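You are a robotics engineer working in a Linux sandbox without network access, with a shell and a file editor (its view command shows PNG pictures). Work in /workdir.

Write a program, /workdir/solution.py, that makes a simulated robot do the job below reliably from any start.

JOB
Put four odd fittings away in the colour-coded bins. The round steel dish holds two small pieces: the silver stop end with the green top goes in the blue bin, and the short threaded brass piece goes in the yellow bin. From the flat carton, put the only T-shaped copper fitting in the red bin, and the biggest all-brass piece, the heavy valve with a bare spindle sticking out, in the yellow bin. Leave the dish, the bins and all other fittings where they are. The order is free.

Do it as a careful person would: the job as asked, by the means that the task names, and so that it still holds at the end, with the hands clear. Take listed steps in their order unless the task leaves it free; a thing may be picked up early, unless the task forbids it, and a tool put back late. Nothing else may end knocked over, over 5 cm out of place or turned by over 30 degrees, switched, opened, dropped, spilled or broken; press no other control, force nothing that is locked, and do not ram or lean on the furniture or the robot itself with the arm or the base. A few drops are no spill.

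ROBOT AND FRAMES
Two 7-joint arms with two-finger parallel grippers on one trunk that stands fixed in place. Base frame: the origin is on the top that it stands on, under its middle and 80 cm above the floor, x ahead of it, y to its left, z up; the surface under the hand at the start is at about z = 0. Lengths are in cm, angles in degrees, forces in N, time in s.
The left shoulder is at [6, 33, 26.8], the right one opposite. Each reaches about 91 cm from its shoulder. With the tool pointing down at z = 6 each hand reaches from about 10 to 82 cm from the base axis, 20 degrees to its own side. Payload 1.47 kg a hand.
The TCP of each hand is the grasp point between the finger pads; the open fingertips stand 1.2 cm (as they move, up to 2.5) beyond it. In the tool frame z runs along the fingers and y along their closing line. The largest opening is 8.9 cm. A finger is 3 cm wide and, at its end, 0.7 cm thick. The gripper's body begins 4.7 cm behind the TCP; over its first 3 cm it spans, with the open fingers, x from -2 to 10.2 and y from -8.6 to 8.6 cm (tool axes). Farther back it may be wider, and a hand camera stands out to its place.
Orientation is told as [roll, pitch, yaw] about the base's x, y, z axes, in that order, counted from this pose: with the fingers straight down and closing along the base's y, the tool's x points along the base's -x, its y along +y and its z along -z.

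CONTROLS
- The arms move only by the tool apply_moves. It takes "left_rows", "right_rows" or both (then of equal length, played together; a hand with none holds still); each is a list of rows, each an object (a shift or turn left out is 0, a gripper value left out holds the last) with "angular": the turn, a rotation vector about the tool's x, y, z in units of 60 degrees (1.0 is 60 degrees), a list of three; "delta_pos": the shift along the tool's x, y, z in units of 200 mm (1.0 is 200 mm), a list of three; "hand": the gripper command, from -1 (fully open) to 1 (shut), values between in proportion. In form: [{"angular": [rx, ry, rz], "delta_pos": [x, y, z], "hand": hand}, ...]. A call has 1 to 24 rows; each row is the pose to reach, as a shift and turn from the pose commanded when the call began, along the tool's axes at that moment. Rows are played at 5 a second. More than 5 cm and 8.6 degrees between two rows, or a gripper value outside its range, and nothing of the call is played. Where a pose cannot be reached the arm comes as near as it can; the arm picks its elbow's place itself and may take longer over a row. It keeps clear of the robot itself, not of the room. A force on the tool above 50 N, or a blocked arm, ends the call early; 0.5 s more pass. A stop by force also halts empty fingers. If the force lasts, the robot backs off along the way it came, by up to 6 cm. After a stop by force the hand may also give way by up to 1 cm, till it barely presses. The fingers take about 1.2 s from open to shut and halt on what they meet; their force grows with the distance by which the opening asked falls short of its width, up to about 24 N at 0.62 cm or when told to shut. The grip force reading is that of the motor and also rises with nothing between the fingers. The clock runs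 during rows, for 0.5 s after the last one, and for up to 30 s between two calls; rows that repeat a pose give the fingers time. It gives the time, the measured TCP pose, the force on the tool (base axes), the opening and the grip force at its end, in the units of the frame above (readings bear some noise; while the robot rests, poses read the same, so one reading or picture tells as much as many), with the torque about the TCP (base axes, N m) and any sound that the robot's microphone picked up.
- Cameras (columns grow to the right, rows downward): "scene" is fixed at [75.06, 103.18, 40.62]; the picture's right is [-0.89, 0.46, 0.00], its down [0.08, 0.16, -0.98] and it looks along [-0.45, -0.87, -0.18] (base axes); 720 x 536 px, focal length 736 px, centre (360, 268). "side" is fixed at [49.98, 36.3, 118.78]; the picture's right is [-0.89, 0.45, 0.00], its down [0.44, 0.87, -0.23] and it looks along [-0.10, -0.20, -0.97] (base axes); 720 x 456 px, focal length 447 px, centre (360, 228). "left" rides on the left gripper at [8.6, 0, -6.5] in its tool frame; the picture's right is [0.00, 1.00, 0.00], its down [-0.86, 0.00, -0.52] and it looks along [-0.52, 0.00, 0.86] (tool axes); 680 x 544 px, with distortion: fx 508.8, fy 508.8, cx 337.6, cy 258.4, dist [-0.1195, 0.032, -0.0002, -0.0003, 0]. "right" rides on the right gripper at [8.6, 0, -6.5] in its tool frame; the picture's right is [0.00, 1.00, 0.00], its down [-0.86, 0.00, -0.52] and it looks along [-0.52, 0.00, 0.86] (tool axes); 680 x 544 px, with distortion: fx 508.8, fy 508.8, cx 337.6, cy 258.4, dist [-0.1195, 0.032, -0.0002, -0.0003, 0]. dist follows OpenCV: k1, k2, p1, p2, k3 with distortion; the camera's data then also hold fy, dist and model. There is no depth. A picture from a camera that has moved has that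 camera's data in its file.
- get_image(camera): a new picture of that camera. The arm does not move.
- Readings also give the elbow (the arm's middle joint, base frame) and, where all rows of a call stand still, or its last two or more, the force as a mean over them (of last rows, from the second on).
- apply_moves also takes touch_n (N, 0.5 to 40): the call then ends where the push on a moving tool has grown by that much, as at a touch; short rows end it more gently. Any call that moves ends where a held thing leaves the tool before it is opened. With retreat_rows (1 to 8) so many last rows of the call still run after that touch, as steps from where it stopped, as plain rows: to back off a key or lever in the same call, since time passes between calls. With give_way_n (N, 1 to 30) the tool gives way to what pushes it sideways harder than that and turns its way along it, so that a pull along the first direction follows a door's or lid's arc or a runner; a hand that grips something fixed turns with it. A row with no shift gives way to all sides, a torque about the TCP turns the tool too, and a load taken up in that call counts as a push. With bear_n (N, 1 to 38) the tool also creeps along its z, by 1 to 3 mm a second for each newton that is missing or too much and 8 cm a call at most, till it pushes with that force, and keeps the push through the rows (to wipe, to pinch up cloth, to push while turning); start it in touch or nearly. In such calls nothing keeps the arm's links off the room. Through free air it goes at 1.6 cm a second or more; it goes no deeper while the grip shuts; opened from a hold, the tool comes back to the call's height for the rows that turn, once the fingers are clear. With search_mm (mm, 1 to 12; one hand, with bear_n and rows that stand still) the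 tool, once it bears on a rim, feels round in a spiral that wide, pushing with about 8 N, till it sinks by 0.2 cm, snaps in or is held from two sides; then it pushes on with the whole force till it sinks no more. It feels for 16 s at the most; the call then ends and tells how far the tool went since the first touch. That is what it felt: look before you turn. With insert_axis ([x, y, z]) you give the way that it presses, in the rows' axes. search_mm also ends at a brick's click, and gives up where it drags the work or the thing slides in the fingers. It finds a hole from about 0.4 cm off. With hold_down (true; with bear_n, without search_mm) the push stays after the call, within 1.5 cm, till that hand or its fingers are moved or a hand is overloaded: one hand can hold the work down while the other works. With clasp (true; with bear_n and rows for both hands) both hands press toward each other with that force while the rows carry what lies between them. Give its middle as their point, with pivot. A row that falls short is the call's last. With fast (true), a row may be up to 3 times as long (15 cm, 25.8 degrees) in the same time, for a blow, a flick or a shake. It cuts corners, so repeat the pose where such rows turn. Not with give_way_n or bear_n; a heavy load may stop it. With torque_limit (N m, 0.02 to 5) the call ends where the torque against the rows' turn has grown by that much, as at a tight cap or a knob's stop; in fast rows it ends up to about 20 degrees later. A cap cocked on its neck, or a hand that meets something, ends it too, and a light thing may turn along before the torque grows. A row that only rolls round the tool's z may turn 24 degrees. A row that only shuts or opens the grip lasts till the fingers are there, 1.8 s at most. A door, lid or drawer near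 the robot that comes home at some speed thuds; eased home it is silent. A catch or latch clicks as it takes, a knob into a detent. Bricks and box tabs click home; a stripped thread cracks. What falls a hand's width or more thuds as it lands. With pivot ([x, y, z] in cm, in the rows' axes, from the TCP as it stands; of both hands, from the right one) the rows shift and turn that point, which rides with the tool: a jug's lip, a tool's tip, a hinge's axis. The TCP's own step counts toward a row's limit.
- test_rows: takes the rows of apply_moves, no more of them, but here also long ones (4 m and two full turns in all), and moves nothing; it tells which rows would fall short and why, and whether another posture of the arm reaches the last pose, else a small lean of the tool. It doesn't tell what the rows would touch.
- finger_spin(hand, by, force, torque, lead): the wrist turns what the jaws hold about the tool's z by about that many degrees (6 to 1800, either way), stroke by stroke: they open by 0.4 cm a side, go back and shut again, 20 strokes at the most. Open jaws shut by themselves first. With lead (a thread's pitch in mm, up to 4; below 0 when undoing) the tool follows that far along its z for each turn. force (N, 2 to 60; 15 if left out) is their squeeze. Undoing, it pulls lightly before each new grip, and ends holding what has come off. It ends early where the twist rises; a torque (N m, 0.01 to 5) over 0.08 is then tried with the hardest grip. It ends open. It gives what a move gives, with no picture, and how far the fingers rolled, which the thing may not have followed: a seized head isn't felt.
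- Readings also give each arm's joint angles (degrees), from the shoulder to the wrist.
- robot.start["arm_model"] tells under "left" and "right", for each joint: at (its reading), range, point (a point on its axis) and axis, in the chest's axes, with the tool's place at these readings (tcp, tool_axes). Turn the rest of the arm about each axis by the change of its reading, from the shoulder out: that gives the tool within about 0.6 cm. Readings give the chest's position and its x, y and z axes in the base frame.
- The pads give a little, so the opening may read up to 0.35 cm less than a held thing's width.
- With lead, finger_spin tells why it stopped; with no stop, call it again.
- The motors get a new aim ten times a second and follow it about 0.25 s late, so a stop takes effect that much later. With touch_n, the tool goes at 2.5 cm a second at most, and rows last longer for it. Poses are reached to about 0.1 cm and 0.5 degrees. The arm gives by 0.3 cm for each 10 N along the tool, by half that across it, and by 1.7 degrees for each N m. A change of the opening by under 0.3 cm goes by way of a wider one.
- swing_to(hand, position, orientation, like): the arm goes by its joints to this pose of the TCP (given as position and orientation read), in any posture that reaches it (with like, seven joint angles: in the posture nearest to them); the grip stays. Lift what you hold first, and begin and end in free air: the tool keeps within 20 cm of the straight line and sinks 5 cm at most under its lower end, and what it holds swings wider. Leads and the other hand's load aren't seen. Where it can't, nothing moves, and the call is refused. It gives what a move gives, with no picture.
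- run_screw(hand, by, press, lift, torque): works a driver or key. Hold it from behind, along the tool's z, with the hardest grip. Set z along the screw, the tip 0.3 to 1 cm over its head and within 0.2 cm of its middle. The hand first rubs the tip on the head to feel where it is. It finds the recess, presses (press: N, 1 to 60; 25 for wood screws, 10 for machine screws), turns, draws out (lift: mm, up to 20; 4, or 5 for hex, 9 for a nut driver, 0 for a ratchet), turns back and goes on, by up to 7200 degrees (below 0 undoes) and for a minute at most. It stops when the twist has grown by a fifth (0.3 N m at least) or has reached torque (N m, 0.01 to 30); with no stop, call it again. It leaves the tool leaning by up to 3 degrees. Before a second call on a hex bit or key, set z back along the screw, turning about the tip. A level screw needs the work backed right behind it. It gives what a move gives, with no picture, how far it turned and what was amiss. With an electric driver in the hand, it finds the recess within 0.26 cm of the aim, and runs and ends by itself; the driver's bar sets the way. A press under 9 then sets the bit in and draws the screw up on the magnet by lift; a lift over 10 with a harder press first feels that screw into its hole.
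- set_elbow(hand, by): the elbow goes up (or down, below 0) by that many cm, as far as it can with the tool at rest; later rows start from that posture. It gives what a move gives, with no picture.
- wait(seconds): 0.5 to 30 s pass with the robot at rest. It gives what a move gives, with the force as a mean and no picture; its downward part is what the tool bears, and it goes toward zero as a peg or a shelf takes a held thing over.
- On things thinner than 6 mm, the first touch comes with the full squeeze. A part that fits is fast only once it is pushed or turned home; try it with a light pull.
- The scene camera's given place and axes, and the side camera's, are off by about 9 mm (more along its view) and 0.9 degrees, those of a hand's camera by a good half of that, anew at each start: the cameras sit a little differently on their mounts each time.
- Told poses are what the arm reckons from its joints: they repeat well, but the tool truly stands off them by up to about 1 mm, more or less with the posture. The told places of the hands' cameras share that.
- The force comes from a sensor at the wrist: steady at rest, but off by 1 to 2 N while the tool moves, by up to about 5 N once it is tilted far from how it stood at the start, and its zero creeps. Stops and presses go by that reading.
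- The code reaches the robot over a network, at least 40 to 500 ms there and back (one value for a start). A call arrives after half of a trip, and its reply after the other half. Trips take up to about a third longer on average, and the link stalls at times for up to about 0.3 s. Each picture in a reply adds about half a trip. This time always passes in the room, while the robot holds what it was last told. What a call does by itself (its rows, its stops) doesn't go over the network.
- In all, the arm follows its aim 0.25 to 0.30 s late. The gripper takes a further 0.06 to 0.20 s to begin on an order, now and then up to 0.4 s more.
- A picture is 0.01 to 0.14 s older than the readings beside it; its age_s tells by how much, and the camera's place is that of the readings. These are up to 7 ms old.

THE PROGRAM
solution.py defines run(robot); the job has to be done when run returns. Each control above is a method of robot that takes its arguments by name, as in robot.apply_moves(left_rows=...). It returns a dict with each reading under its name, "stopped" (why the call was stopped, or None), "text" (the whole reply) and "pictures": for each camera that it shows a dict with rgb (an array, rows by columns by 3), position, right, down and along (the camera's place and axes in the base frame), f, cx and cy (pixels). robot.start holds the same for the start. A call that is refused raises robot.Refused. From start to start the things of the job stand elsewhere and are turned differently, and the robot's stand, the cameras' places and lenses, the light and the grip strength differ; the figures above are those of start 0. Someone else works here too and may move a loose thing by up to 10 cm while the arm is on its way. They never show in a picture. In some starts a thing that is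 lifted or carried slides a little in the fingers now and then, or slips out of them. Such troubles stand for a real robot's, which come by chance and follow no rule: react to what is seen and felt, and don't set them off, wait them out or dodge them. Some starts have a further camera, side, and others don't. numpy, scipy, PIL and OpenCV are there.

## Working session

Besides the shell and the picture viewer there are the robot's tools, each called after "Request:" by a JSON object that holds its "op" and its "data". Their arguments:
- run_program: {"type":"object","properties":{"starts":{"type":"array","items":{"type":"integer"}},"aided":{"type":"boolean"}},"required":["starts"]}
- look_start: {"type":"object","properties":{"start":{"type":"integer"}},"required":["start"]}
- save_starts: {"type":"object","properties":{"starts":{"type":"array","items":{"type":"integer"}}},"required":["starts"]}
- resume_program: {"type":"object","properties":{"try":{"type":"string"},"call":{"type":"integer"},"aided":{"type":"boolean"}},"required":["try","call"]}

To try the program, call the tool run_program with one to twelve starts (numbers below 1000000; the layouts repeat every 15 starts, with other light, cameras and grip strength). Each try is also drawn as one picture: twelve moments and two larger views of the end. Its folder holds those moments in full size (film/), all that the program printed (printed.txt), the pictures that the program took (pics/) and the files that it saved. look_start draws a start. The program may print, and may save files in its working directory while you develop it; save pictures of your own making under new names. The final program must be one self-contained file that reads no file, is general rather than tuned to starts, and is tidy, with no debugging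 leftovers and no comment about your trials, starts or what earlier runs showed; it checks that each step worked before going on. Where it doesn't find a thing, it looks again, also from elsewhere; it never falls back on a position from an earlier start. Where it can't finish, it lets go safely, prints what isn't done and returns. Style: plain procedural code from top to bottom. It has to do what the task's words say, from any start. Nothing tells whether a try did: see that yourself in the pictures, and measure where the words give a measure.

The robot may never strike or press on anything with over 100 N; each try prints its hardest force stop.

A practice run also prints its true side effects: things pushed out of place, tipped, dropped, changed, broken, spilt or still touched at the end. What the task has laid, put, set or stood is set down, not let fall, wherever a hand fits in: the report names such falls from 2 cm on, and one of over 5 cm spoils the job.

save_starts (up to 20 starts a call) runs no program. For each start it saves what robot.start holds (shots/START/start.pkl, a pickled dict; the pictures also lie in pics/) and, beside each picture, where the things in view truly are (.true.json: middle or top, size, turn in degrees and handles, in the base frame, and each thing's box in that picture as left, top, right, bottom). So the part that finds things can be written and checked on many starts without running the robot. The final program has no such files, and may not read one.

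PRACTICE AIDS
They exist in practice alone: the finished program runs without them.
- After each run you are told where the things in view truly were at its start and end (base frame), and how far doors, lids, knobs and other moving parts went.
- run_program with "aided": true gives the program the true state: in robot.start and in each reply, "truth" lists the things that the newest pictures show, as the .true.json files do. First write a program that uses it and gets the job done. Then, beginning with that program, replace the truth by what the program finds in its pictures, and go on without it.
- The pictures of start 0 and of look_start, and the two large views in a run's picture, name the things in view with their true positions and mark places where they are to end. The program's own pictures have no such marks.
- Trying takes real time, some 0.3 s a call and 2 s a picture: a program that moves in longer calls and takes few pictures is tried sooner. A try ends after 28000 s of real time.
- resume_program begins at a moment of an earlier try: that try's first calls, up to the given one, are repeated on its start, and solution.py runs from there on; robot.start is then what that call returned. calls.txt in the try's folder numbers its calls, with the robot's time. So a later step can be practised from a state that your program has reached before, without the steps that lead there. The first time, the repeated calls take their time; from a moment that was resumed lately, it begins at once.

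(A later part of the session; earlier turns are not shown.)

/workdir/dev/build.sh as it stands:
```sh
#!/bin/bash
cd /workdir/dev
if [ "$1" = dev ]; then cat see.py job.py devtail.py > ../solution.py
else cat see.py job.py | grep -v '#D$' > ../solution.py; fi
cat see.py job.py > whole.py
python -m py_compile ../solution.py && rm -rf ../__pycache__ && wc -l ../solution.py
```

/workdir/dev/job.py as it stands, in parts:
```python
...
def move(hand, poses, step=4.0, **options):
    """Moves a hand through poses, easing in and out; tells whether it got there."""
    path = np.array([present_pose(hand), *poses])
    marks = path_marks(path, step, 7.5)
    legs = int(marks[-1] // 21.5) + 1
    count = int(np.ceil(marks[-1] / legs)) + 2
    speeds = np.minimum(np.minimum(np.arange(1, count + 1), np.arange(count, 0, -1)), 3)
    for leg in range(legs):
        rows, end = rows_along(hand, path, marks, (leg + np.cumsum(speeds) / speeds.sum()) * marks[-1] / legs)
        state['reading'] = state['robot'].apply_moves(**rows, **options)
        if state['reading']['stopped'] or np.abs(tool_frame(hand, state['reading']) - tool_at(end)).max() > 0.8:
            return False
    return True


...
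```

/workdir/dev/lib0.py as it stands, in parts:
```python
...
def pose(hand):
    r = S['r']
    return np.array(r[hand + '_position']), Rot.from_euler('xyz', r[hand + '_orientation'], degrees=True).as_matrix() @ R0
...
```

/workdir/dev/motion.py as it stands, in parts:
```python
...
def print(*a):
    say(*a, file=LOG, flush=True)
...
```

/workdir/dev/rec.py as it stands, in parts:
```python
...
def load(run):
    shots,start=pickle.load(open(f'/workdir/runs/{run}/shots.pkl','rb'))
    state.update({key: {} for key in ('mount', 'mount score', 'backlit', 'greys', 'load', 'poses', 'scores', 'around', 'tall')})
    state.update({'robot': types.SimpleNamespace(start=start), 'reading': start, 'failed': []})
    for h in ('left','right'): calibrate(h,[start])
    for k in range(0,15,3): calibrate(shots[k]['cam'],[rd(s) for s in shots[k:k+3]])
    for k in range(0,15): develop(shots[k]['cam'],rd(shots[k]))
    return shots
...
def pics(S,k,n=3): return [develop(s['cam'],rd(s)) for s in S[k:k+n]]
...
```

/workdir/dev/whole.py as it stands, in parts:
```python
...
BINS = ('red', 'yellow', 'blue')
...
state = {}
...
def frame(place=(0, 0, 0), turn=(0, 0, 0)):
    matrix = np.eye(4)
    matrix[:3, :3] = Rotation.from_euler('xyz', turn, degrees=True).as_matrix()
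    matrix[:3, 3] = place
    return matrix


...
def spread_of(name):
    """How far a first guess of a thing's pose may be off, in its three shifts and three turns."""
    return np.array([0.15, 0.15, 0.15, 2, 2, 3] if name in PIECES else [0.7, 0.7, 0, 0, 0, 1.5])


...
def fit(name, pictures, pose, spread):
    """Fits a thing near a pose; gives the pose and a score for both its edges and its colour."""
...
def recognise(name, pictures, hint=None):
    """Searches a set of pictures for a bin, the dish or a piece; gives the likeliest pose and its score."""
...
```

View /workdir/dev/v.png

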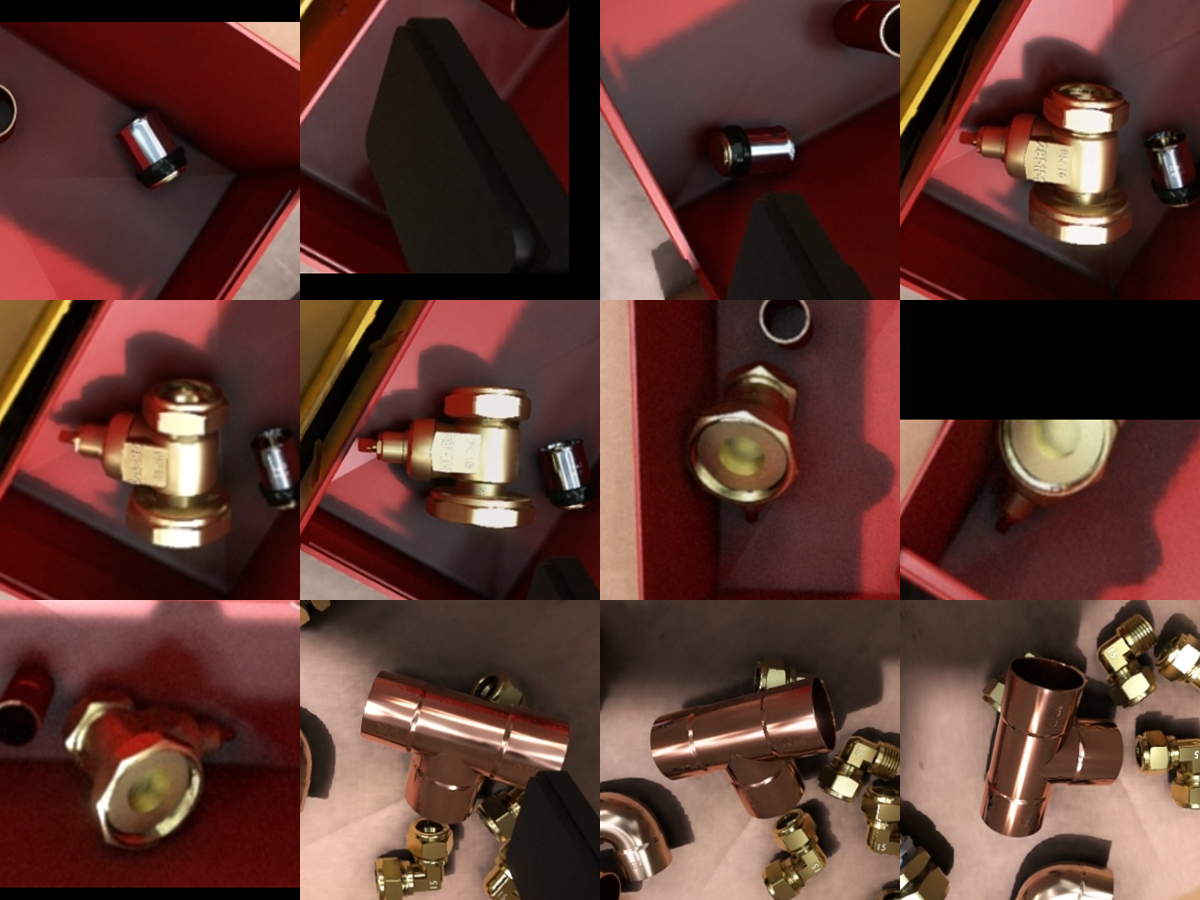

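```bash
cd /workdir/dev; cat > t_moved.py <<'EOF'
from rec import *
import re,collections
cv2.setNumThreads(1)
res=collections.defaultdict(list)
for run in sys.argv[1:]:
    S=load(run); known={}; k=None; held=None
    state['poses']['dish']=recognise('dish',pics(S,9))[0]
    lines=open(f'/workdir/runs/{run}/log.txt').read().split('\n')
    for l in lines:
        m=re.search(r'take_picture #(\d+)',l)
        if m: k=int(m[1])
        m=re.search(r'find ([a-z ]+) True ([\d.]+) (\[.*?\]) (\[.*?\])',l)
        if m: known[m[1]]=(float(m[2]),frame(eval(m[3]),eval(m[4])))
        m=re.search(r'still_there ([a-z ]+) (True|False)',l)
        if m:
            name=m[1]; sc,pose=known[name]; P=pics(S,k,1)
            for d in (1.5,3,6,10):
                for a in range(0,360,90 if name in BINS else 60):
                    sh=pose[:3,:3]@(d*np.cos(np.radians(a)),d*np.sin(np.radians(a)),0) if name in BINS else np.array((d*np.cos(np.radians(a)),d*np.sin(np.radians(a)),0))
                    q=frame(sh)@pose; p,s=fit(name,P,q,0.6*spread_of(name))
                    ok=np.linalg.norm(p[:3,3]-q[:3,3])<0.6
                    res[('bin along' if a%180==0 else 'bin across') if name in BINS else name].append(round(s/sc,2) if ok else 0)
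for n,v in res.items(): print(n,len(v),'missed',sum(x>0.68 for x in v),'highest',sorted(v)[-6:])
EOF
(timeout 550 python t_moved.py 016_start1001 016_start3023 016_start5045 > a.txt 2>&1 & timeout 550 python t_moved.py 016_start9089 016_start10090 016_start12122 > b.txt 2>&1; wait); sed 's/np.float[0-9]*//g' a.txt b.txt
```

```text
stop end 72 missed 0 highest [(0.1), (0.1), (0.12), (0.13), (0.15), (0.16)]
bin along 96 missed 0 highest [(0.42), (0.45), (0.48), (0.53), (0.54), (0.56)]
bin across 96 missed 2 highest [(0.52), (0.55), (0.57), (0.58), (0.72), (0.8)]
threaded piece 72 missed 0 highest [(0.23), (0.23), (0.26), (0.28), (0.34), (0.44)]
brass valve 72 missed 0 highest [(0.27), (0.28), (0.28), (0.31), (0.41), (0.46)]
copper tee 72 missed 0 highest [(0.42), (0.43), (0.46), (0.47), (0.53), (0.57)]
stop end 72 missed 0 highest [(0.09), (0.09), (0.1), (0.12), (0.13), (0.13)]
bin along 96 missed 0 highest [(0.47), (0.47), (0.48), (0.48), (0.53), (0.55)]
bin across 96 missed 1 highest [(0.53), (0.57), (0.57), (0.58), (0.58), (0.7)]
threaded piece 72 missed 0 highest [(0.24), (0.25), (0.25), (0.43), (0.44), (0.46)]
brass valve 72 missed 0 highest [(0.31), (0.31), (0.33), (0.35), (0.36), (0.39)]
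copper tee 72 missed 0 highest [(0.47), (0.48), (0.59), (0.6), (0.61), (0.65)]
```

```bash
cd /workdir/dev; python - <<'EOF'
s=open('job.py').read()
a="""        state['reading'] = state['robot'].apply_moves(**rows, **options)
"""
b="""        try:
            state['reading'] = state['robot'].apply_moves(**rows, **options)
        except state['robot'].Refused:
            return False
"""
assert s.count(a)==1
open('job.py','w').write(s.replace(a,b))
EOF
./build.sh; cd ..; grep -n -i "#D\|debug\|truth\|open(\|pickle\|trial\|run 0\|start [0-9]" solution.py; grep -n "print(" solution.py; grep -n "^ *#" solution.py | cut -c1-130; awk 'length>120' solution.py | wc -l; grep -n -B3 -A3 "^# -* room for" solution.py; cp solution.py dev/solution_final.py; md5sum solution.py
```

```text
1048 ../solution.py
935:    print(f'The {name} is out of the fingers; looking for it again.')
965:        print(f'The {name} does not show where it was; looking again.')
969:        print(f'The fingers did not close on the {name}.')
996:            print(f'The {colour} bin does not show where it was; looking again.')
1001:            print(f'The {name} met something above the floor of the {colour} bin.')
1044:            print(f'The {name} is in the {colour} bin.')
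1046:            print(f'Not done: the {name} is not in the {colour} bin.')
16:# Lowest hue, highest hue and least saturation.
19:# The tone that each camera's greys are brought to before colours are judged.
22:# parts: cylinders as (end, end, radius).
23:# tinted: the groups of parts, of which one at least shows the piece's colour.
24:# rests: the ways the piece can lie, as (turn, height over the ground).
25:# grips: (point, closing direction, width).
53:# A bin's x runs from its low mouth to its back wall.
68:# Wide views as (hand, x, y, yaw); the first few are always taken, the others only in a search.
74:# The hand leans so that its camera stays above a bin's rim while the fingers reach the floor.
76:# Scores of a fit: worth a closer look, recognised, and recognised without searching for a better one.
84:# ---------------------------------------------------------------- geometry
186:# ---------------------------------------------------------------- pictures
352:# ---------------------------------------------------------------- recognising things
508:# ---------------------------------------------------------------- room for the hands
584:# ---------------------------------------------------------------- moving the hands
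742:# ---------------------------------------------------------------- looking for things
866:# ---------------------------------------------------------------- planning
929:# ---------------------------------------------------------------- the job
0
505-    return max(fits, key=lambda found: found[1])
506-
507-
508:# ---------------------------------------------------------------- room for the hands
509-
510-def hand_points(width):
511-    """Points on the outside of a hand at this opening, in its tool frame."""
4c3e52f0b26cc5f9e458f62d1ba8f821  solution.py
```

Request:
{"op": "run_program", "data": {"starts": [1500,1501,1502,1503,1504,1505,1506,1507]}}

```text
start 1500: the program ran to its end; ended at 420 s after 218 calls; force stops 0; side effects: none; picture: runs/018_start1500/film.png
truly, at the start (base frame, cm): press stop end middle [9.5, 16.8, 3.1], turned -90.0 degrees; parts bin middle [39.3, 54.6, 6.3], turned -84.0 degrees; brass nipple middle [9.5, 11.5, 2.5], turned -90.0 degrees; parts bin middle [35.0, 34.5, 6.3], turned -90.0 degrees; copper tee middle [59.6, -14.6, 6.3], turned 84.0 degrees; parts bin middle [35.0, 18.0, 6.3], turned -90.0 degrees; gate valve middle [51.1, -3.0, 6.5], turned 96.0 degrees; pump plunger middle [55.5, 40.0, 15.7], slid to -0.0 (shut 0.0, open 4.0); test clamp middle [56.0, 23.0, 22.5], slid to 0.01 (shut 0.0, open 4.3); gauge needle middle [60.7, 31.7, 11.4], turned to -0.0 degrees (shut 0.0, open 275.0); bleed tap middle [55.0, 33.0, 5.0], turned to 0.0 degrees (shut 0.0, open 90.0); green-collared reducing tee middle [37.2, -3.4, 5.7], turned 99.0 degrees; green-collared press tee middle [29.8, -9.0, 5.7], turned 94.0 degrees; large press adaptor middle [44.5, -4.8, 6.3], turned 4.0 degrees; medium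 compression nut middle [44.7, -7.2, 6.3], turned 4.0 degrees; large compression nut middle [48.7, -4.9, 6.7], turned 96.0 degrees
truly, at the end (base frame, cm): press stop end middle [34.9, 50.0, 2.1], turned 142.0 degrees; parts bin middle [39.3, 54.6, 6.3], turned -84.0 degrees; brass nipple middle [32.0, 38.4, 1.5], turned 1.0 degrees; parts bin middle [35.0, 34.5, 6.3], turned -90.0 degrees; copper tee middle [37.1, 20.3, 2.2], turned 90.0 degrees; parts bin middle [35.0, 18.0, 6.3], turned -90.0 degrees; gate valve middle [35.2, 32.2, 2.4], turned 87.0 degrees; press tee middle [37.5, -31.2, 5.9], turned 106.0 degrees; narrow-branch press tee middle [38.5, -25.0, 5.7], turned 80.0 degrees; press tee middle [28.5, -30.9, 5.9], turned 89.0 degrees; long press adaptor middle [34.9, -40.3, 5.7], turned 3.0 degrees; press adaptor middle [37.3, -40.4, 5.7], turned 6.0 degrees; press adaptor middle [32.5, -40.4, 5.7], turned -2.0 degrees; pump plunger middle [55.5, 40.0, 15.7], slid to -0.0 (shut 0.0, open 4.0); press adaptor middle [40.1, -40.7, 5.7], turned 7.0 degrees; small compression nut middle [35.0, -42.9, 5.9], turned 3.0 degrees
truly, parts that move: pump plunger slides from 0 (shut) to 40 (open) mm: -0 at the start, -0 to -0 on the way, -0 at the end; test clamp slides from 0 (shut) to 43 (open) mm: 0.1 at the start, 0.1 to 0.1 on the way, 0.1 at the end; gauge needle turns from 0 (shut) to 275 (open) degrees: -0 at the start, -0 to -0 on the way, -0 at the end; bleed tap turns from 0 (shut) to 90 (open) degrees: 0 at the start, 0 to 0 on the way, 0 at the end; union nut turns from 0 (shut) to 360 (open) degrees: -2.5 at the start, -13.1 to -2.5 on the way, -13.1 at the end; side nut turns from 0 (shut) to 360 (open) degrees: -0 at the start, -0 to -0 on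 the way, 0 at the end; valve spindle turns from 0 (shut) to 1440 (open) degrees: 0 at the start, 0 to 0 on the way, 0 at the end
The stop end is in the blue bin.
The threaded piece is in the yellow bin.
The brass valve is in the yellow bin.
The copper tee is in the red bin.

start 1501: the program ran to its end; ended at 442 s after 223 calls; force stops 0; side effects: none; picture: runs/018_start1501/film.png
truly, at the start (base frame, cm): press stop end middle [9.5, 16.8, 3.1], turned -90.0 degrees; parts bin middle [51.3, 59.5, 6.3], turned 91.0 degrees; brass nipple middle [9.5, 11.5, 2.5], turned -90.0 degrees; parts bin middle [35.0, 34.5, 6.3], turned -90.0 degrees; copper tee middle [59.6, -14.6, 6.3], turned 84.0 degrees; parts bin middle [35.0, 18.0, 6.3], turned -90.0 degrees; gate valve middle [51.1, -3.0, 6.5], turned 96.0 degrees; pump plunger middle [55.5, 40.0, 15.7], slid to -0.0 (shut 0.0, open 4.0); test clamp middle [56.0, 23.0, 22.5], slid to 0.01 (shut 0.0, open 4.3); gauge needle middle [60.7, 31.8, 11.4], turned to -0.0 degrees (shut 0.0, open 275.0); small green press elbow middle [44.5, 58.0, 1.6], turned 91.0 degrees; bleed tap middle [55.0, 33.0, 5.0], turned to 0.0 degrees (shut 0.0, open 90.0); green-collared reducing tee middle [37.2, -3.4, 5.7], turned 99.0 degrees; small green press elbow middle [51.5, 58.6, 1.6], turned 91.0 degrees; short copper coupler middle [43.5, 21.0, 2.3], turned -90.0 degrees; green-collared press tee middle [29.8, -9.0, 5.7], turned 94.0 degrees
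truly, at the end (base frame, cm): press stop end middle [56.3, 63.4, 2.1], turned -75.0 degrees; parts bin middle [51.3, 59.5, 6.3], turned 91.0 degrees; brass nipple middle [32.0, 38.6, 1.5], turned 0.0 degrees; parts bin middle [35.0, 34.5, 6.3], turned -90.0 degrees; copper tee middle [33.5, 19.5, 2.2], turned 0.0 degrees; parts bin middle [35.0, 18.0, 6.3], turned -90.0 degrees; gate valve middle [34.3, 32.4, 2.4], turned 88.0 degrees; press tee middle [37.5, -31.2, 5.9], turned 106.0 degrees; narrow-branch press tee middle [38.5, -25.0, 5.7], turned 80.0 degrees; press tee middle [28.5, -30.9, 5.9], turned 89.0 degrees; long press adaptor middle [34.9, -40.3, 5.7], turned 3.0 degrees; press adaptor middle [37.3, -40.4, 5.7], turned 6.0 degrees; press adaptor middle [32.5, -40.4, 5.7], turned -2.0 degrees; pump plunger middle [55.5, 40.0, 15.7], slid to -0.0 (shut 0.0, open 4.0); press adaptor middle [40.1, -40.7, 5.7], turned 7.0 degrees; small compression nut middle [35.1, -42.8, 5.9], turned 3.0 degrees
truly, parts that move: pump plunger slides from 0 (shut) to 40 (open) mm: -0 at the start, -0 to -0 on the way, -0 at the end; test clamp slides from 0 (shut) to 43 (open) mm: 0.1 at the start, 0.1 to 0.1 on the way, 0.1 at the end; gauge needle turns from 0 (shut) to 275 (open) degrees: -0 at the start, -0 to -0 on the way, -0 at the end; bleed tap turns from 0 (shut) to 90 (open) degrees: 0 at the start, 0 to 0 on the way, 0 at the end; union nut turns from 0 (shut) to 360 (open) degrees: -2.5 at the start, -13.1 to -2.5 on the way, -13.1 at the end; side nut turns from 0 (shut) to 360 (open) degrees: -0 at the start, -0 to -0 on the way, 0 at the end; valve spindle turns from 0 (shut) to 1440 (open) degrees: 0 at the start, 0 to 0 on the way, 0 at the end
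The stop end is in the blue bin.
The threaded piece is in the yellow bin.
The brass valve is in the yellow bin.
The copper tee is in the red bin.

start 1502: the program ran to its end; ended at 470 s after 221 calls; force stops 0; side effects: none; picture: runs/018_start1502/film.png
truly, at the start (base frame, cm): press stop end middle [9.5, 16.8, 3.1], turned -90.0 degrees; parts bin middle [48.4, 52.9, 6.3], turned -96.0 degrees; brass nipple middle [9.5, 11.5, 2.5], turned -90.0 degrees; parts bin middle [35.0, 34.5, 6.3], turned -90.0 degrees; copper tee middle [59.6, -14.6, 6.3], turned 84.0 degrees; parts bin middle [35.0, 18.0, 6.3], turned -90.0 degrees; gate valve middle [51.1, -3.0, 6.5], turned 96.0 degrees; test clamp middle [56.0, 23.0, 22.5], slid to 0.01 (shut 0.0, open 4.3); green-collared reducing tee middle [37.2, -3.4, 5.7], turned 99.0 degrees; large press adaptor middle [44.5, -4.8, 6.3], turned 4.0 degrees; large compression nut middle [48.7, -4.9, 6.7], turned 96.0 degrees; medium compression nut middle [44.7, -7.2, 6.3], turned 4.0 degrees; valve spindle middle [50.6, 1.2, 5.4], turned to 0.0 degrees (shut 0.0, open 1440.0); union nut middle [53.7, -4.2, 7.2], turned to -2.5 degrees (shut 0.0, open 360.0); pump plunger middle [55.5, 40.0, 15.7], slid to -0.0 (shut 0.0, open 4.0); side nut middle [54.9, 0.3, 6.0], turned to -0.0 degrees (shut 0.0, open 360.0)
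truly, at the end (base frame, cm): press stop end middle [43.0, 49.1, 2.1], turned 100.0 degrees; parts bin middle [48.4, 52.9, 6.3], turned -96.0 degrees; brass nipple middle [32.1, 38.4, 1.5], turned 0.0 degrees; parts bin middle [35.0, 34.5, 6.3], turned -90.0 degrees; copper tee middle [33.3, 19.2, 2.2], turned 0.0 degrees; parts bin middle [35.0, 18.0, 6.3], turned -90.0 degrees; gate valve middle [35.3, 32.3, 2.4], turned 88.0 degrees; press tee middle [37.5, -31.2, 5.9], turned 106.0 degrees; narrow-branch press tee middle [38.5, -25.0, 5.7], turned 80.0 degrees; long press adaptor middle [34.9, -40.3, 5.7], turned 3.0 degrees; press tee middle [28.5, -30.9, 5.9], turned 89.0 degrees; press adaptor middle [37.3, -40.4, 5.7], turned 6.0 degrees; pump plunger middle [55.5, 40.0, 15.7], slid to -0.0 (shut 0.0, open 4.0); press adaptor middle [32.5, -40.4, 5.7], turned -2.0 degrees; press adaptor middle [40.1, -40.7, 5.7], turned 7.0 degrees; small compression nut middle [35.1, -42.8, 5.9], turned 3.0 degrees
truly, parts that move: test clamp slides from 0 (shut) to 43 (open) mm: 0.1 at the start, 0.1 to 0.1 on the way, 0.1 at the end; valve spindle turns from 0 (shut) to 1440 (open) degrees: 0 at the start, 0 to 0 on the way, 0 at the end; union nut turns from 0 (shut) to 360 (open) degrees: -2.5 at the start, -13 to -2.5 on the way, -13 at the end; pump plunger slides from 0 (shut) to 40 (open) mm: -0 at the start, -0 to -0 on the way, -0 at the end; side nut turns from 0 (shut) to 360 (open) degrees: -0 at the start, -0 to -0 on the way, 0 at the end; gauge needle turns from 0 (shut) to 275 (open) degrees: -0 at the start, -0 to -0 on the way, -0 at the end; bleed tap turns from 0 (shut) to 90 (open) degrees: 0 at the start, 0 to 0 on the way, 0 at the end
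The stop end is in the blue bin.
The threaded piece is in the yellow bin.
The brass valve is in the yellow bin.
The copper tee is in the red bin.

start 1503: the program ran to its end; ended at 472 s after 222 calls; force stops 0; side effects: none; picture: runs/018_start1503/film.png
truly, at the start (base frame, cm): press stop end middle [9.5, 16.8, 3.1], turned -90.0 degrees; parts bin middle [57.5, 55.8, 6.3], turned -104.0 degrees; brass nipple middle [9.5, 11.5, 2.5], turned -90.0 degrees; parts bin middle [35.0, 34.5, 6.3], turned -90.0 degrees; copper tee middle [59.6, -14.6, 6.3], turned 84.0 degrees; parts bin middle [35.0, 18.0, 6.3], turned -90.0 degrees; gate valve middle [51.1, -3.0, 6.5], turned 96.0 degrees; pump plunger middle [55.5, 40.0, 15.7], slid to -0.0 (shut 0.0, open 4.0); large compression nut middle [48.7, -4.9, 6.7], turned 96.0 degrees; union nut middle [53.7, -4.3, 7.2], turned to -2.5 degrees (shut 0.0, open 360.0); large press adaptor middle [44.5, -4.8, 6.3], turned 4.0 degrees; medium compression nut middle [44.7, -7.2, 6.3], turned 4.0 degrees; test clamp middle [56.0, 23.0, 22.5], slid to 0.01 (shut 0.0, open 4.3); valve spindle middle [50.6, 1.2, 5.4], turned to 0.0 degrees (shut 0.0, open 1440.0); copper elbow middle [51.3, -10.3, 6.0], turned -104.0 degrees; side nut middle [54.9, 0.3, 6.0], turned to -0.0 degrees (shut 0.0, open 360.0)
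truly, at the end (base frame, cm): press stop end middle [51.7, 53.0, 2.1], turned 82.0 degrees; parts bin middle [57.5, 55.8, 6.3], turned -104.0 degrees; brass nipple middle [32.1, 38.4, 1.5], turned 0.0 degrees; parts bin middle [35.0, 34.5, 6.3], turned -90.0 degrees; copper tee middle [33.0, 18.9, 2.2], turned 11.0 degrees; parts bin middle [35.0, 18.0, 6.3], turned -90.0 degrees; gate valve middle [35.3, 32.3, 2.4], turned 87.0 degrees; press tee middle [37.5, -31.2, 5.9], turned 106.0 degrees; narrow-branch press tee middle [38.5, -25.0, 5.7], turned 80.0 degrees; press tee middle [28.5, -30.9, 5.9], turned 89.0 degrees; long press adaptor middle [34.9, -40.3, 5.7], turned 3.0 degrees; press adaptor middle [37.3, -40.4, 5.7], turned 6.0 degrees; press adaptor middle [32.5, -40.4, 5.7], turned -2.0 degrees; pump plunger middle [55.5, 40.0, 15.7], slid to -0.0 (shut 0.0, open 4.0); press adaptor middle [40.1, -40.7, 5.7], turned 7.0 degrees; small compression nut middle [35.0, -42.9, 5.9], turned 3.0 degrees
truly, parts that move: pump plunger slides from 0 (shut) to 40 (open) mm: -0 at the start, -0 to -0 on the way, -0 at the end; union nut turns from 0 (shut) to 360 (open) degrees: -2.5 at the start, -13.1 to -2.5 on the way, -13.1 at the end; test clamp slides from 0 (shut) to 43 (open) mm: 0.1 at the start, 0.1 to 0.1 on the way, 0.1 at the end; valve spindle turns from 0 (shut) to 1440 (open) degrees: 0 at the start, 0 to 0 on the way, 0 at the end; side nut turns from 0 (shut) to 360 (open) degrees: -0 at the start, -0 to -0 on the way, 0 at the end; gauge needle turns from 0 (shut) to 275 (open) degrees: -0 at the start, -0 to -0 on the way, -0 at the end; bleed tap turns from 0 (shut) to 90 (open) degrees: 0 at the start, 0 to 0 on the way, 0 at the end
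The stop end is in the blue bin.
The threaded piece is in the yellow bin.
The brass valve is in the yellow bin.
The copper tee is in the red bin.

start 1504: the program ran to its end; ended at 467 s after 243 calls; force stops 0; side effects: none; picture: runs/018_start1504/film.png
truly, at the start (base frame, cm): press stop end middle [4.5, 16.8, 3.1], turned -90.0 degrees; parts bin middle [40.6, 55.6, 6.3], turned 84.0 degrees; brass nipple middle [4.5, 11.5, 2.5], turned -90.0 degrees; parts bin middle [30.0, 34.5, 6.3], turned -90.0 degrees; copper tee middle [54.6, -14.6, 6.3], turned 84.0 degrees; parts bin middle [30.0, 18.0, 6.3], turned -90.0 degrees; gate valve middle [46.1, -3.0, 6.5], turned 96.0 degrees; test clamp middle [51.0, 23.0, 22.5], slid to 0.01 (shut 0.0, open 4.3); valve spindle middle [45.6, 1.2, 5.4], turned to 0.0 degrees (shut 0.0, open 1440.0); large press adaptor middle [39.5, -4.8, 6.3], turned 4.0 degrees; large compression nut middle [43.7, -4.9, 6.7], turned 96.0 degrees; union nut middle [48.7, -4.3, 7.2], turned to -2.5 degrees (shut 0.0, open 360.0); side nut middle [49.9, 0.3, 6.0], turned to -0.0 degrees (shut 0.0, open 360.0); medium compression nut middle [39.7, -7.2, 6.3], turned 4.0 degrees; green-collared reducing tee middle [32.2, -3.4, 5.7], turned 99.0 degrees; pump plunger middle [50.5, 40.0, 15.7], slid to -0.0 (shut 0.0, open 4.0)
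truly, at the end (base frame, cm): press stop end middle [46.1, 58.7, 2.1], turned -62.0 degrees; parts bin middle [40.6, 55.6, 6.3], turned 84.0 degrees; brass nipple middle [28.0, 38.5, 1.5], turned 0.0 degrees; parts bin middle [30.0, 34.5, 6.3], turned -90.0 degrees; copper tee middle [26.0, 18.9, 2.2], turned 90.0 degrees; parts bin middle [30.0, 18.0, 6.3], turned -90.0 degrees; gate valve middle [30.3, 32.1, 2.4], turned 87.0 degrees; pump plunger middle [50.5, 40.0, 15.7], slid to -0.0 (shut 0.0, open 4.0); press tee middle [32.5, -31.2, 5.9], turned 106.0 degrees; press tee middle [42.6, -31.1, 5.9], turned 96.0 degrees; press elbow middle [44.0, -36.1, 6.3], turned -120.0 degrees; narrow-branch press tee middle [33.5, -25.0, 5.7], turned 80.0 degrees; press adaptor middle [35.1, -40.7, 5.7], turned 7.0 degrees; press adaptor middle [37.9, -40.6, 5.7], turned 6.0 degrees; press adaptor middle [40.3, -40.0, 5.7], turned 20.0 degrees; press adaptor middle [32.3, -40.4, 5.7], turned 6.0 degrees
truly, parts that move: test clamp slides from 0 (shut) to 43 (open) mm: 0.1 at the start, 0.1 to 0.1 on the way, 0.1 at the end; valve spindle turns from 0 (shut) to 1440 (open) degrees: 0 at the start, 0 to 0 on the way, 0 at the end; union nut turns from 0 (shut) to 360 (open) degrees: -2.5 at the start, -13.2 to -2.5 on the way, -13.2 at the end; side nut turns from 0 (shut) to 360 (open) degrees: -0 at the start, -0 to -0 on the way, 0 at the end; pump plunger slides from 0 (shut) to 40 (open) mm: -0 at the start, -0 to -0 on the way, -0 at the end; gauge needle turns from 0 (shut) to 275 (open) degrees: -0 at the start, -0 to -0 on the way, -0 at the end; bleed tap turns from 0 (shut) to 90 (open) degrees: 0 at the start, 0 to 0 on the way, 0 at the end
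The stop end is in the blue bin.
The yellow bin does not show where it was; looking again.
The threaded piece is in the yellow bin.
The brass valve is in the yellow bin.
The copper tee is in the red bin.

start 1505: the program ran to its end; ended at 434 s after 232 calls; force stops 0; side effects: none; picture: runs/018_start1505/film.png
truly, at the start (base frame, cm): press stop end middle [9.5, 16.8, 3.1], turned -90.0 degrees; parts bin middle [45.5, 53.8, 6.3], turned 81.0 degrees; brass nipple middle [9.5, 11.5, 2.5], turned -90.0 degrees; parts bin middle [35.0, 34.5, 6.3], turned -90.0 degrees; copper tee middle [59.6, -14.6, 6.3], turned 84.0 degrees; parts bin middle [35.0, 18.0, 6.3], turned -90.0 degrees; gate valve middle [51.1, -3.0, 6.5], turned 96.0 degrees; test clamp middle [56.0, 23.0, 22.5], slid to 0.01 (shut 0.0, open 4.3); large compression nut middle [48.7, -4.9, 6.7], turned 96.0 degrees; union nut middle [53.7, -4.3, 7.2], turned to -2.5 degrees (shut 0.0, open 360.0); large press adaptor middle [44.5, -4.8, 6.3], turned 4.0 degrees; medium compression nut middle [44.7, -7.2, 6.3], turned 4.0 degrees; pump plunger middle [55.5, 40.0, 15.7], slid to -0.0 (shut 0.0, open 4.0); valve spindle middle [50.6, 1.2, 5.4], turned to 0.0 degrees (shut 0.0, open 1440.0); side nut middle [54.9, 0.3, 6.0], turned to -0.0 degrees (shut 0.0, open 360.0); green-collared reducing tee middle [37.2, -3.4, 5.7], turned 99.0 degrees
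truly, at the end (base frame, cm): press stop end middle [51.1, 56.8, 2.1], turned -98.0 degrees; parts bin middle [45.5, 53.8, 6.3], turned 81.0 degrees; brass nipple middle [31.9, 38.6, 1.5], turned 0.0 degrees; parts bin middle [35.0, 34.5, 6.3], turned -90.0 degrees; copper tee middle [30.6, 19.9, 2.2], turned 78.0 degrees; parts bin middle [35.0, 18.0, 6.3], turned -90.0 degrees; gate valve middle [34.2, 32.4, 2.4], turned 87.0 degrees; press tee middle [37.5, -31.2, 5.9], turned 106.0 degrees; narrow-branch press tee middle [38.5, -25.0, 5.7], turned 80.0 degrees; press tee middle [28.5, -30.9, 5.9], turned 89.0 degrees; long press adaptor middle [34.9, -40.3, 5.7], turned 3.0 degrees; press adaptor middle [37.3, -40.4, 5.7], turned 6.0 degrees; press adaptor middle [32.5, -40.4, 5.7], turned -2.0 degrees; pump plunger middle [55.5, 40.0, 15.7], slid to -0.0 (shut 0.0, open 4.0); press adaptor middle [40.1, -40.7, 5.7], turned 7.0 degrees; small compression nut middle [35.0, -42.9, 5.9], turned 3.0 degrees
truly, parts that move: test clamp slides from 0 (shut) to 43 (open) mm: 0.1 at the start, 0.1 to 0.1 on the way, 0.1 at the end; union nut turns from 0 (shut) to 360 (open) degrees: -2.5 at the start, -13.1 to -2.5 on the way, -13.1 at the end; pump plunger slides from 0 (shut) to 40 (open) mm: -0 at the start, -0 to -0 on the way, -0 at the end; valve spindle turns from 0 (shut) to 1440 (open) degrees: 0 at the start, 0 to 0 on the way, 0 at the end; side nut turns from 0 (shut) to 360 (open) degrees: -0 at the start, -0 to -0 on the way, -0 at the end; gauge needle turns from 0 (shut) to 275 (open) degrees: -0 at the start, -0 to -0 on the way, -0 at the end; bleed tap turns from 0 (shut) to 90 (open) degrees: 0 at the start, 0 to 0 on the way, 0 at the end
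The stop end is in the blue bin.
The threaded piece is in the yellow bin.
The brass valve is in the yellow bin.
The red bin does not show where it was; looking again.
The copper tee is in the red bin.

start 1506: the program ran to its end; ended at 546 s after 233 calls; force stops 0; side effects: none; picture: runs/018_start1506/film.png
truly, at the start (base frame, cm): press stop end middle [9.5, 16.8, 3.1], turned -90.0 degrees; parts bin middle [38.6, 53.9, 6.3], turned 92.0 degrees; brass nipple middle [9.5, 11.5, 2.5], turned -90.0 degrees; parts bin middle [35.0, 34.5, 6.3], turned -90.0 degrees; copper tee middle [59.6, -14.6, 6.3], turned 84.0 degrees; parts bin middle [35.0, 18.0, 6.3], turned -90.0 degrees; gate valve middle [51.1, -3.0, 6.5], turned 96.0 degrees; test clamp middle [56.0, 23.0, 22.5], slid to 0.01 (shut 0.0, open 4.3); large compression nut middle [48.7, -4.9, 6.7], turned 96.0 degrees; union nut middle [53.7, -4.3, 7.2], turned to -2.5 degrees (shut 0.0, open 360.0); valve spindle middle [50.6, 1.2, 5.4], turned to 0.0 degrees (shut 0.0, open 1440.0); large press adaptor middle [44.5, -4.8, 6.3], turned 4.0 degrees; side nut middle [54.9, 0.3, 6.0], turned to -0.0 degrees (shut 0.0, open 360.0); medium compression nut middle [44.7, -7.2, 6.3], turned 4.0 degrees; compression elbow middle [56.8, 0.2, 5.7], turned -158.0 degrees; green-collared reducing tee middle [37.2, -3.4, 5.7], turned 99.0 degrees
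truly, at the end (base frame, cm): press stop end middle [43.4, 57.5, 2.1], turned -72.0 degrees; parts bin middle [38.6, 53.9, 6.3], turned 92.0 degrees; brass nipple middle [32.0, 38.3, 1.5], turned 1.0 degrees; parts bin middle [35.0, 34.5, 6.3], turned -90.0 degrees; copper tee middle [30.6, 16.0, 2.2], turned -78.0 degrees; parts bin middle [35.0, 18.0, 6.3], turned -90.0 degrees; gate valve middle [35.3, 32.2, 2.4], turned 88.0 degrees; press tee middle [37.5, -31.2, 5.9], turned 106.0 degrees; narrow-branch press tee middle [38.5, -25.0, 5.7], turned 80.0 degrees; press tee middle [28.5, -30.9, 5.9], turned 89.0 degrees; long press adaptor middle [34.9, -40.3, 5.7], turned 3.0 degrees; press adaptor middle [37.3, -40.4, 5.7], turned 6.0 degrees; pump plunger middle [55.5, 40.0, 15.7], slid to -0.0 (shut 0.0, open 4.0); press adaptor middle [32.5, -40.4, 5.7], turned -2.0 degrees; press adaptor middle [40.1, -40.7, 5.7], turned 7.0 degrees; small compression nut middle [35.0, -42.9, 5.9], turned 3.0 degrees
truly, parts that move: test clamp slides from 0 (shut) to 43 (open) mm: 0.1 at the start, 0.1 to 0.1 on the way, 0.1 at the end; union nut turns from 0 (shut) to 360 (open) degrees: -2.5 at the start, -13.1 to -2.5 on the way, -13.1 at the end; valve spindle turns from 0 (shut) to 1440 (open) degrees: 0 at the start, 0 to 0 on the way, 0 at the end; side nut turns from 0 (shut) to 360 (open) degrees: -0 at the start, -0 to -0 on the way, -0 at the end; pump plunger slides from 0 (shut) to 40 (open) mm: -0 at the start, -0 to -0 on the way, -0 at the end; gauge needle turns from 0 (shut) to 275 (open) degrees: -0 at the start, -0 to -0 on the way, -0 at the end; bleed tap turns from 0 (shut) to 90 (open) degrees: 0 at the start, 0 to 0 on the way, 0 at the end
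The blue bin does not show where it was; looking again.
The stop end is in the blue bin.
The threaded piece is in the yellow bin.
The brass valve is in the yellow bin.
The copper tee is in the red bin.

start 1507: the program ran to its end; ended at 449 s after 220 calls; force stops 0; side effects: none; picture: runs/018_start1507/film.png
truly, at the start (base frame, cm): press stop end middle [9.5, 16.8, 3.1], turned -90.0 degrees; parts bin middle [44.2, 54.7, 6.3], turned -95.0 degrees; brass nipple middle [9.5, 11.5, 2.5], turned -90.0 degrees; parts bin middle [35.0, 34.5, 6.3], turned -90.0 degrees; copper tee middle [59.6, -14.6, 6.3], turned 84.0 degrees; parts bin middle [35.0, 18.0, 6.3], turned -90.0 degrees; gate valve middle [51.1, -3.0, 6.5], turned 96.0 degrees; pump plunger middle [55.5, 40.0, 15.7], slid to -0.0 (shut 0.0, open 4.0); green-collared reducing tee middle [37.2, -3.4, 5.7], turned 99.0 degrees; test clamp middle [56.0, 23.0, 22.5], slid to 0.01 (shut 0.0, open 4.3); green-collared press tee middle [29.8, -9.0, 5.7], turned 94.0 degrees; large press adaptor middle [44.5, -4.8, 6.3], turned 4.0 degrees; medium compression nut middle [44.7, -7.2, 6.3], turned 4.0 degrees; large compression nut middle [48.7, -4.9, 6.7], turned 96.0 degrees; valve spindle middle [50.6, 1.2, 5.4], turned to 0.0 degrees (shut 0.0, open 1440.0); short copper coupler middle [36.5, 15.5, 2.3], turned -90.0 degrees
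truly, at the end (base frame, cm): press stop end middle [39.0, 50.8, 2.1], turned 116.0 degrees; parts bin middle [44.2, 54.7, 6.3], turned -95.0 degrees; brass nipple middle [31.7, 38.3, 1.5], turned 1.0 degrees; parts bin middle [35.0, 34.5, 6.3], turned -90.0 degrees; copper tee middle [34.2, 19.3, 2.2], turned 0.0 degrees; parts bin middle [35.0, 18.0, 6.3], turned -90.0 degrees; gate valve middle [34.2, 32.4, 2.4], turned 87.0 degrees; press tee middle [37.5, -31.2, 5.9], turned 106.0 degrees; narrow-branch press tee middle [38.5, -25.0, 5.7], turned 80.0 degrees; press tee middle [28.5, -30.9, 5.9], turned 89.0 degrees; long press adaptor middle [34.9, -40.3, 5.7], turned 3.0 degrees; press adaptor middle [37.3, -40.4, 5.7], turned 6.0 degrees; press adaptor middle [32.5, -40.4, 5.7], turned -2.0 degrees; pump plunger middle [55.5, 40.0, 15.7], slid to -0.0 (shut 0.0, open 4.0); press adaptor middle [40.1, -40.7, 5.7], turned 7.0 degrees; small compression nut middle [35.0, -42.9, 5.9], turned 3.0 degrees
truly, parts that move: pump plunger slides from 0 (shut) to 40 (open) mm: -0 at the start, -0 to -0 on the way, -0 at the end; test clamp slides from 0 (shut) to 43 (open) mm: 0.1 at the start, 0.1 to 0.1 on the way, 0.1 at the end; valve spindle turns from 0 (shut) to 1440 (open) degrees: 0 at the start, 0 to 0 on the way, 0 at the end; union nut turns from 0 (shut) to 360 (open) degrees: -2.5 at the start, -13.2 to -2.5 on the way, -13.2 at the end; gauge needle turns from 0 (shut) to 275 (open) degrees: -0 at the start, -0 to -0 on the way, -0 at the end; bleed tap turns from 0 (shut) to 90 (open) degrees: 0 at the start, 0 to 0 on the way, 0 at the end; side nut turns from 0 (shut) to 360 (open) degrees: -0 at the start, -0 to -0 on the way, 0 at the end
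The stop end is in the blue bin.
The threaded piece is in the yellow bin.
The brass valve is in the yellow bin.
The copper tee is in the red bin.
```

```bash
cd /workdir; md5sum solution.py dev/solution_final.py
```

```text
4c3e52f0b26cc5f9e458f62d1ba8f821  solution.py
4c3e52f0b26cc5f9e458f62d1ba8f821  dev/solution_final.py
```

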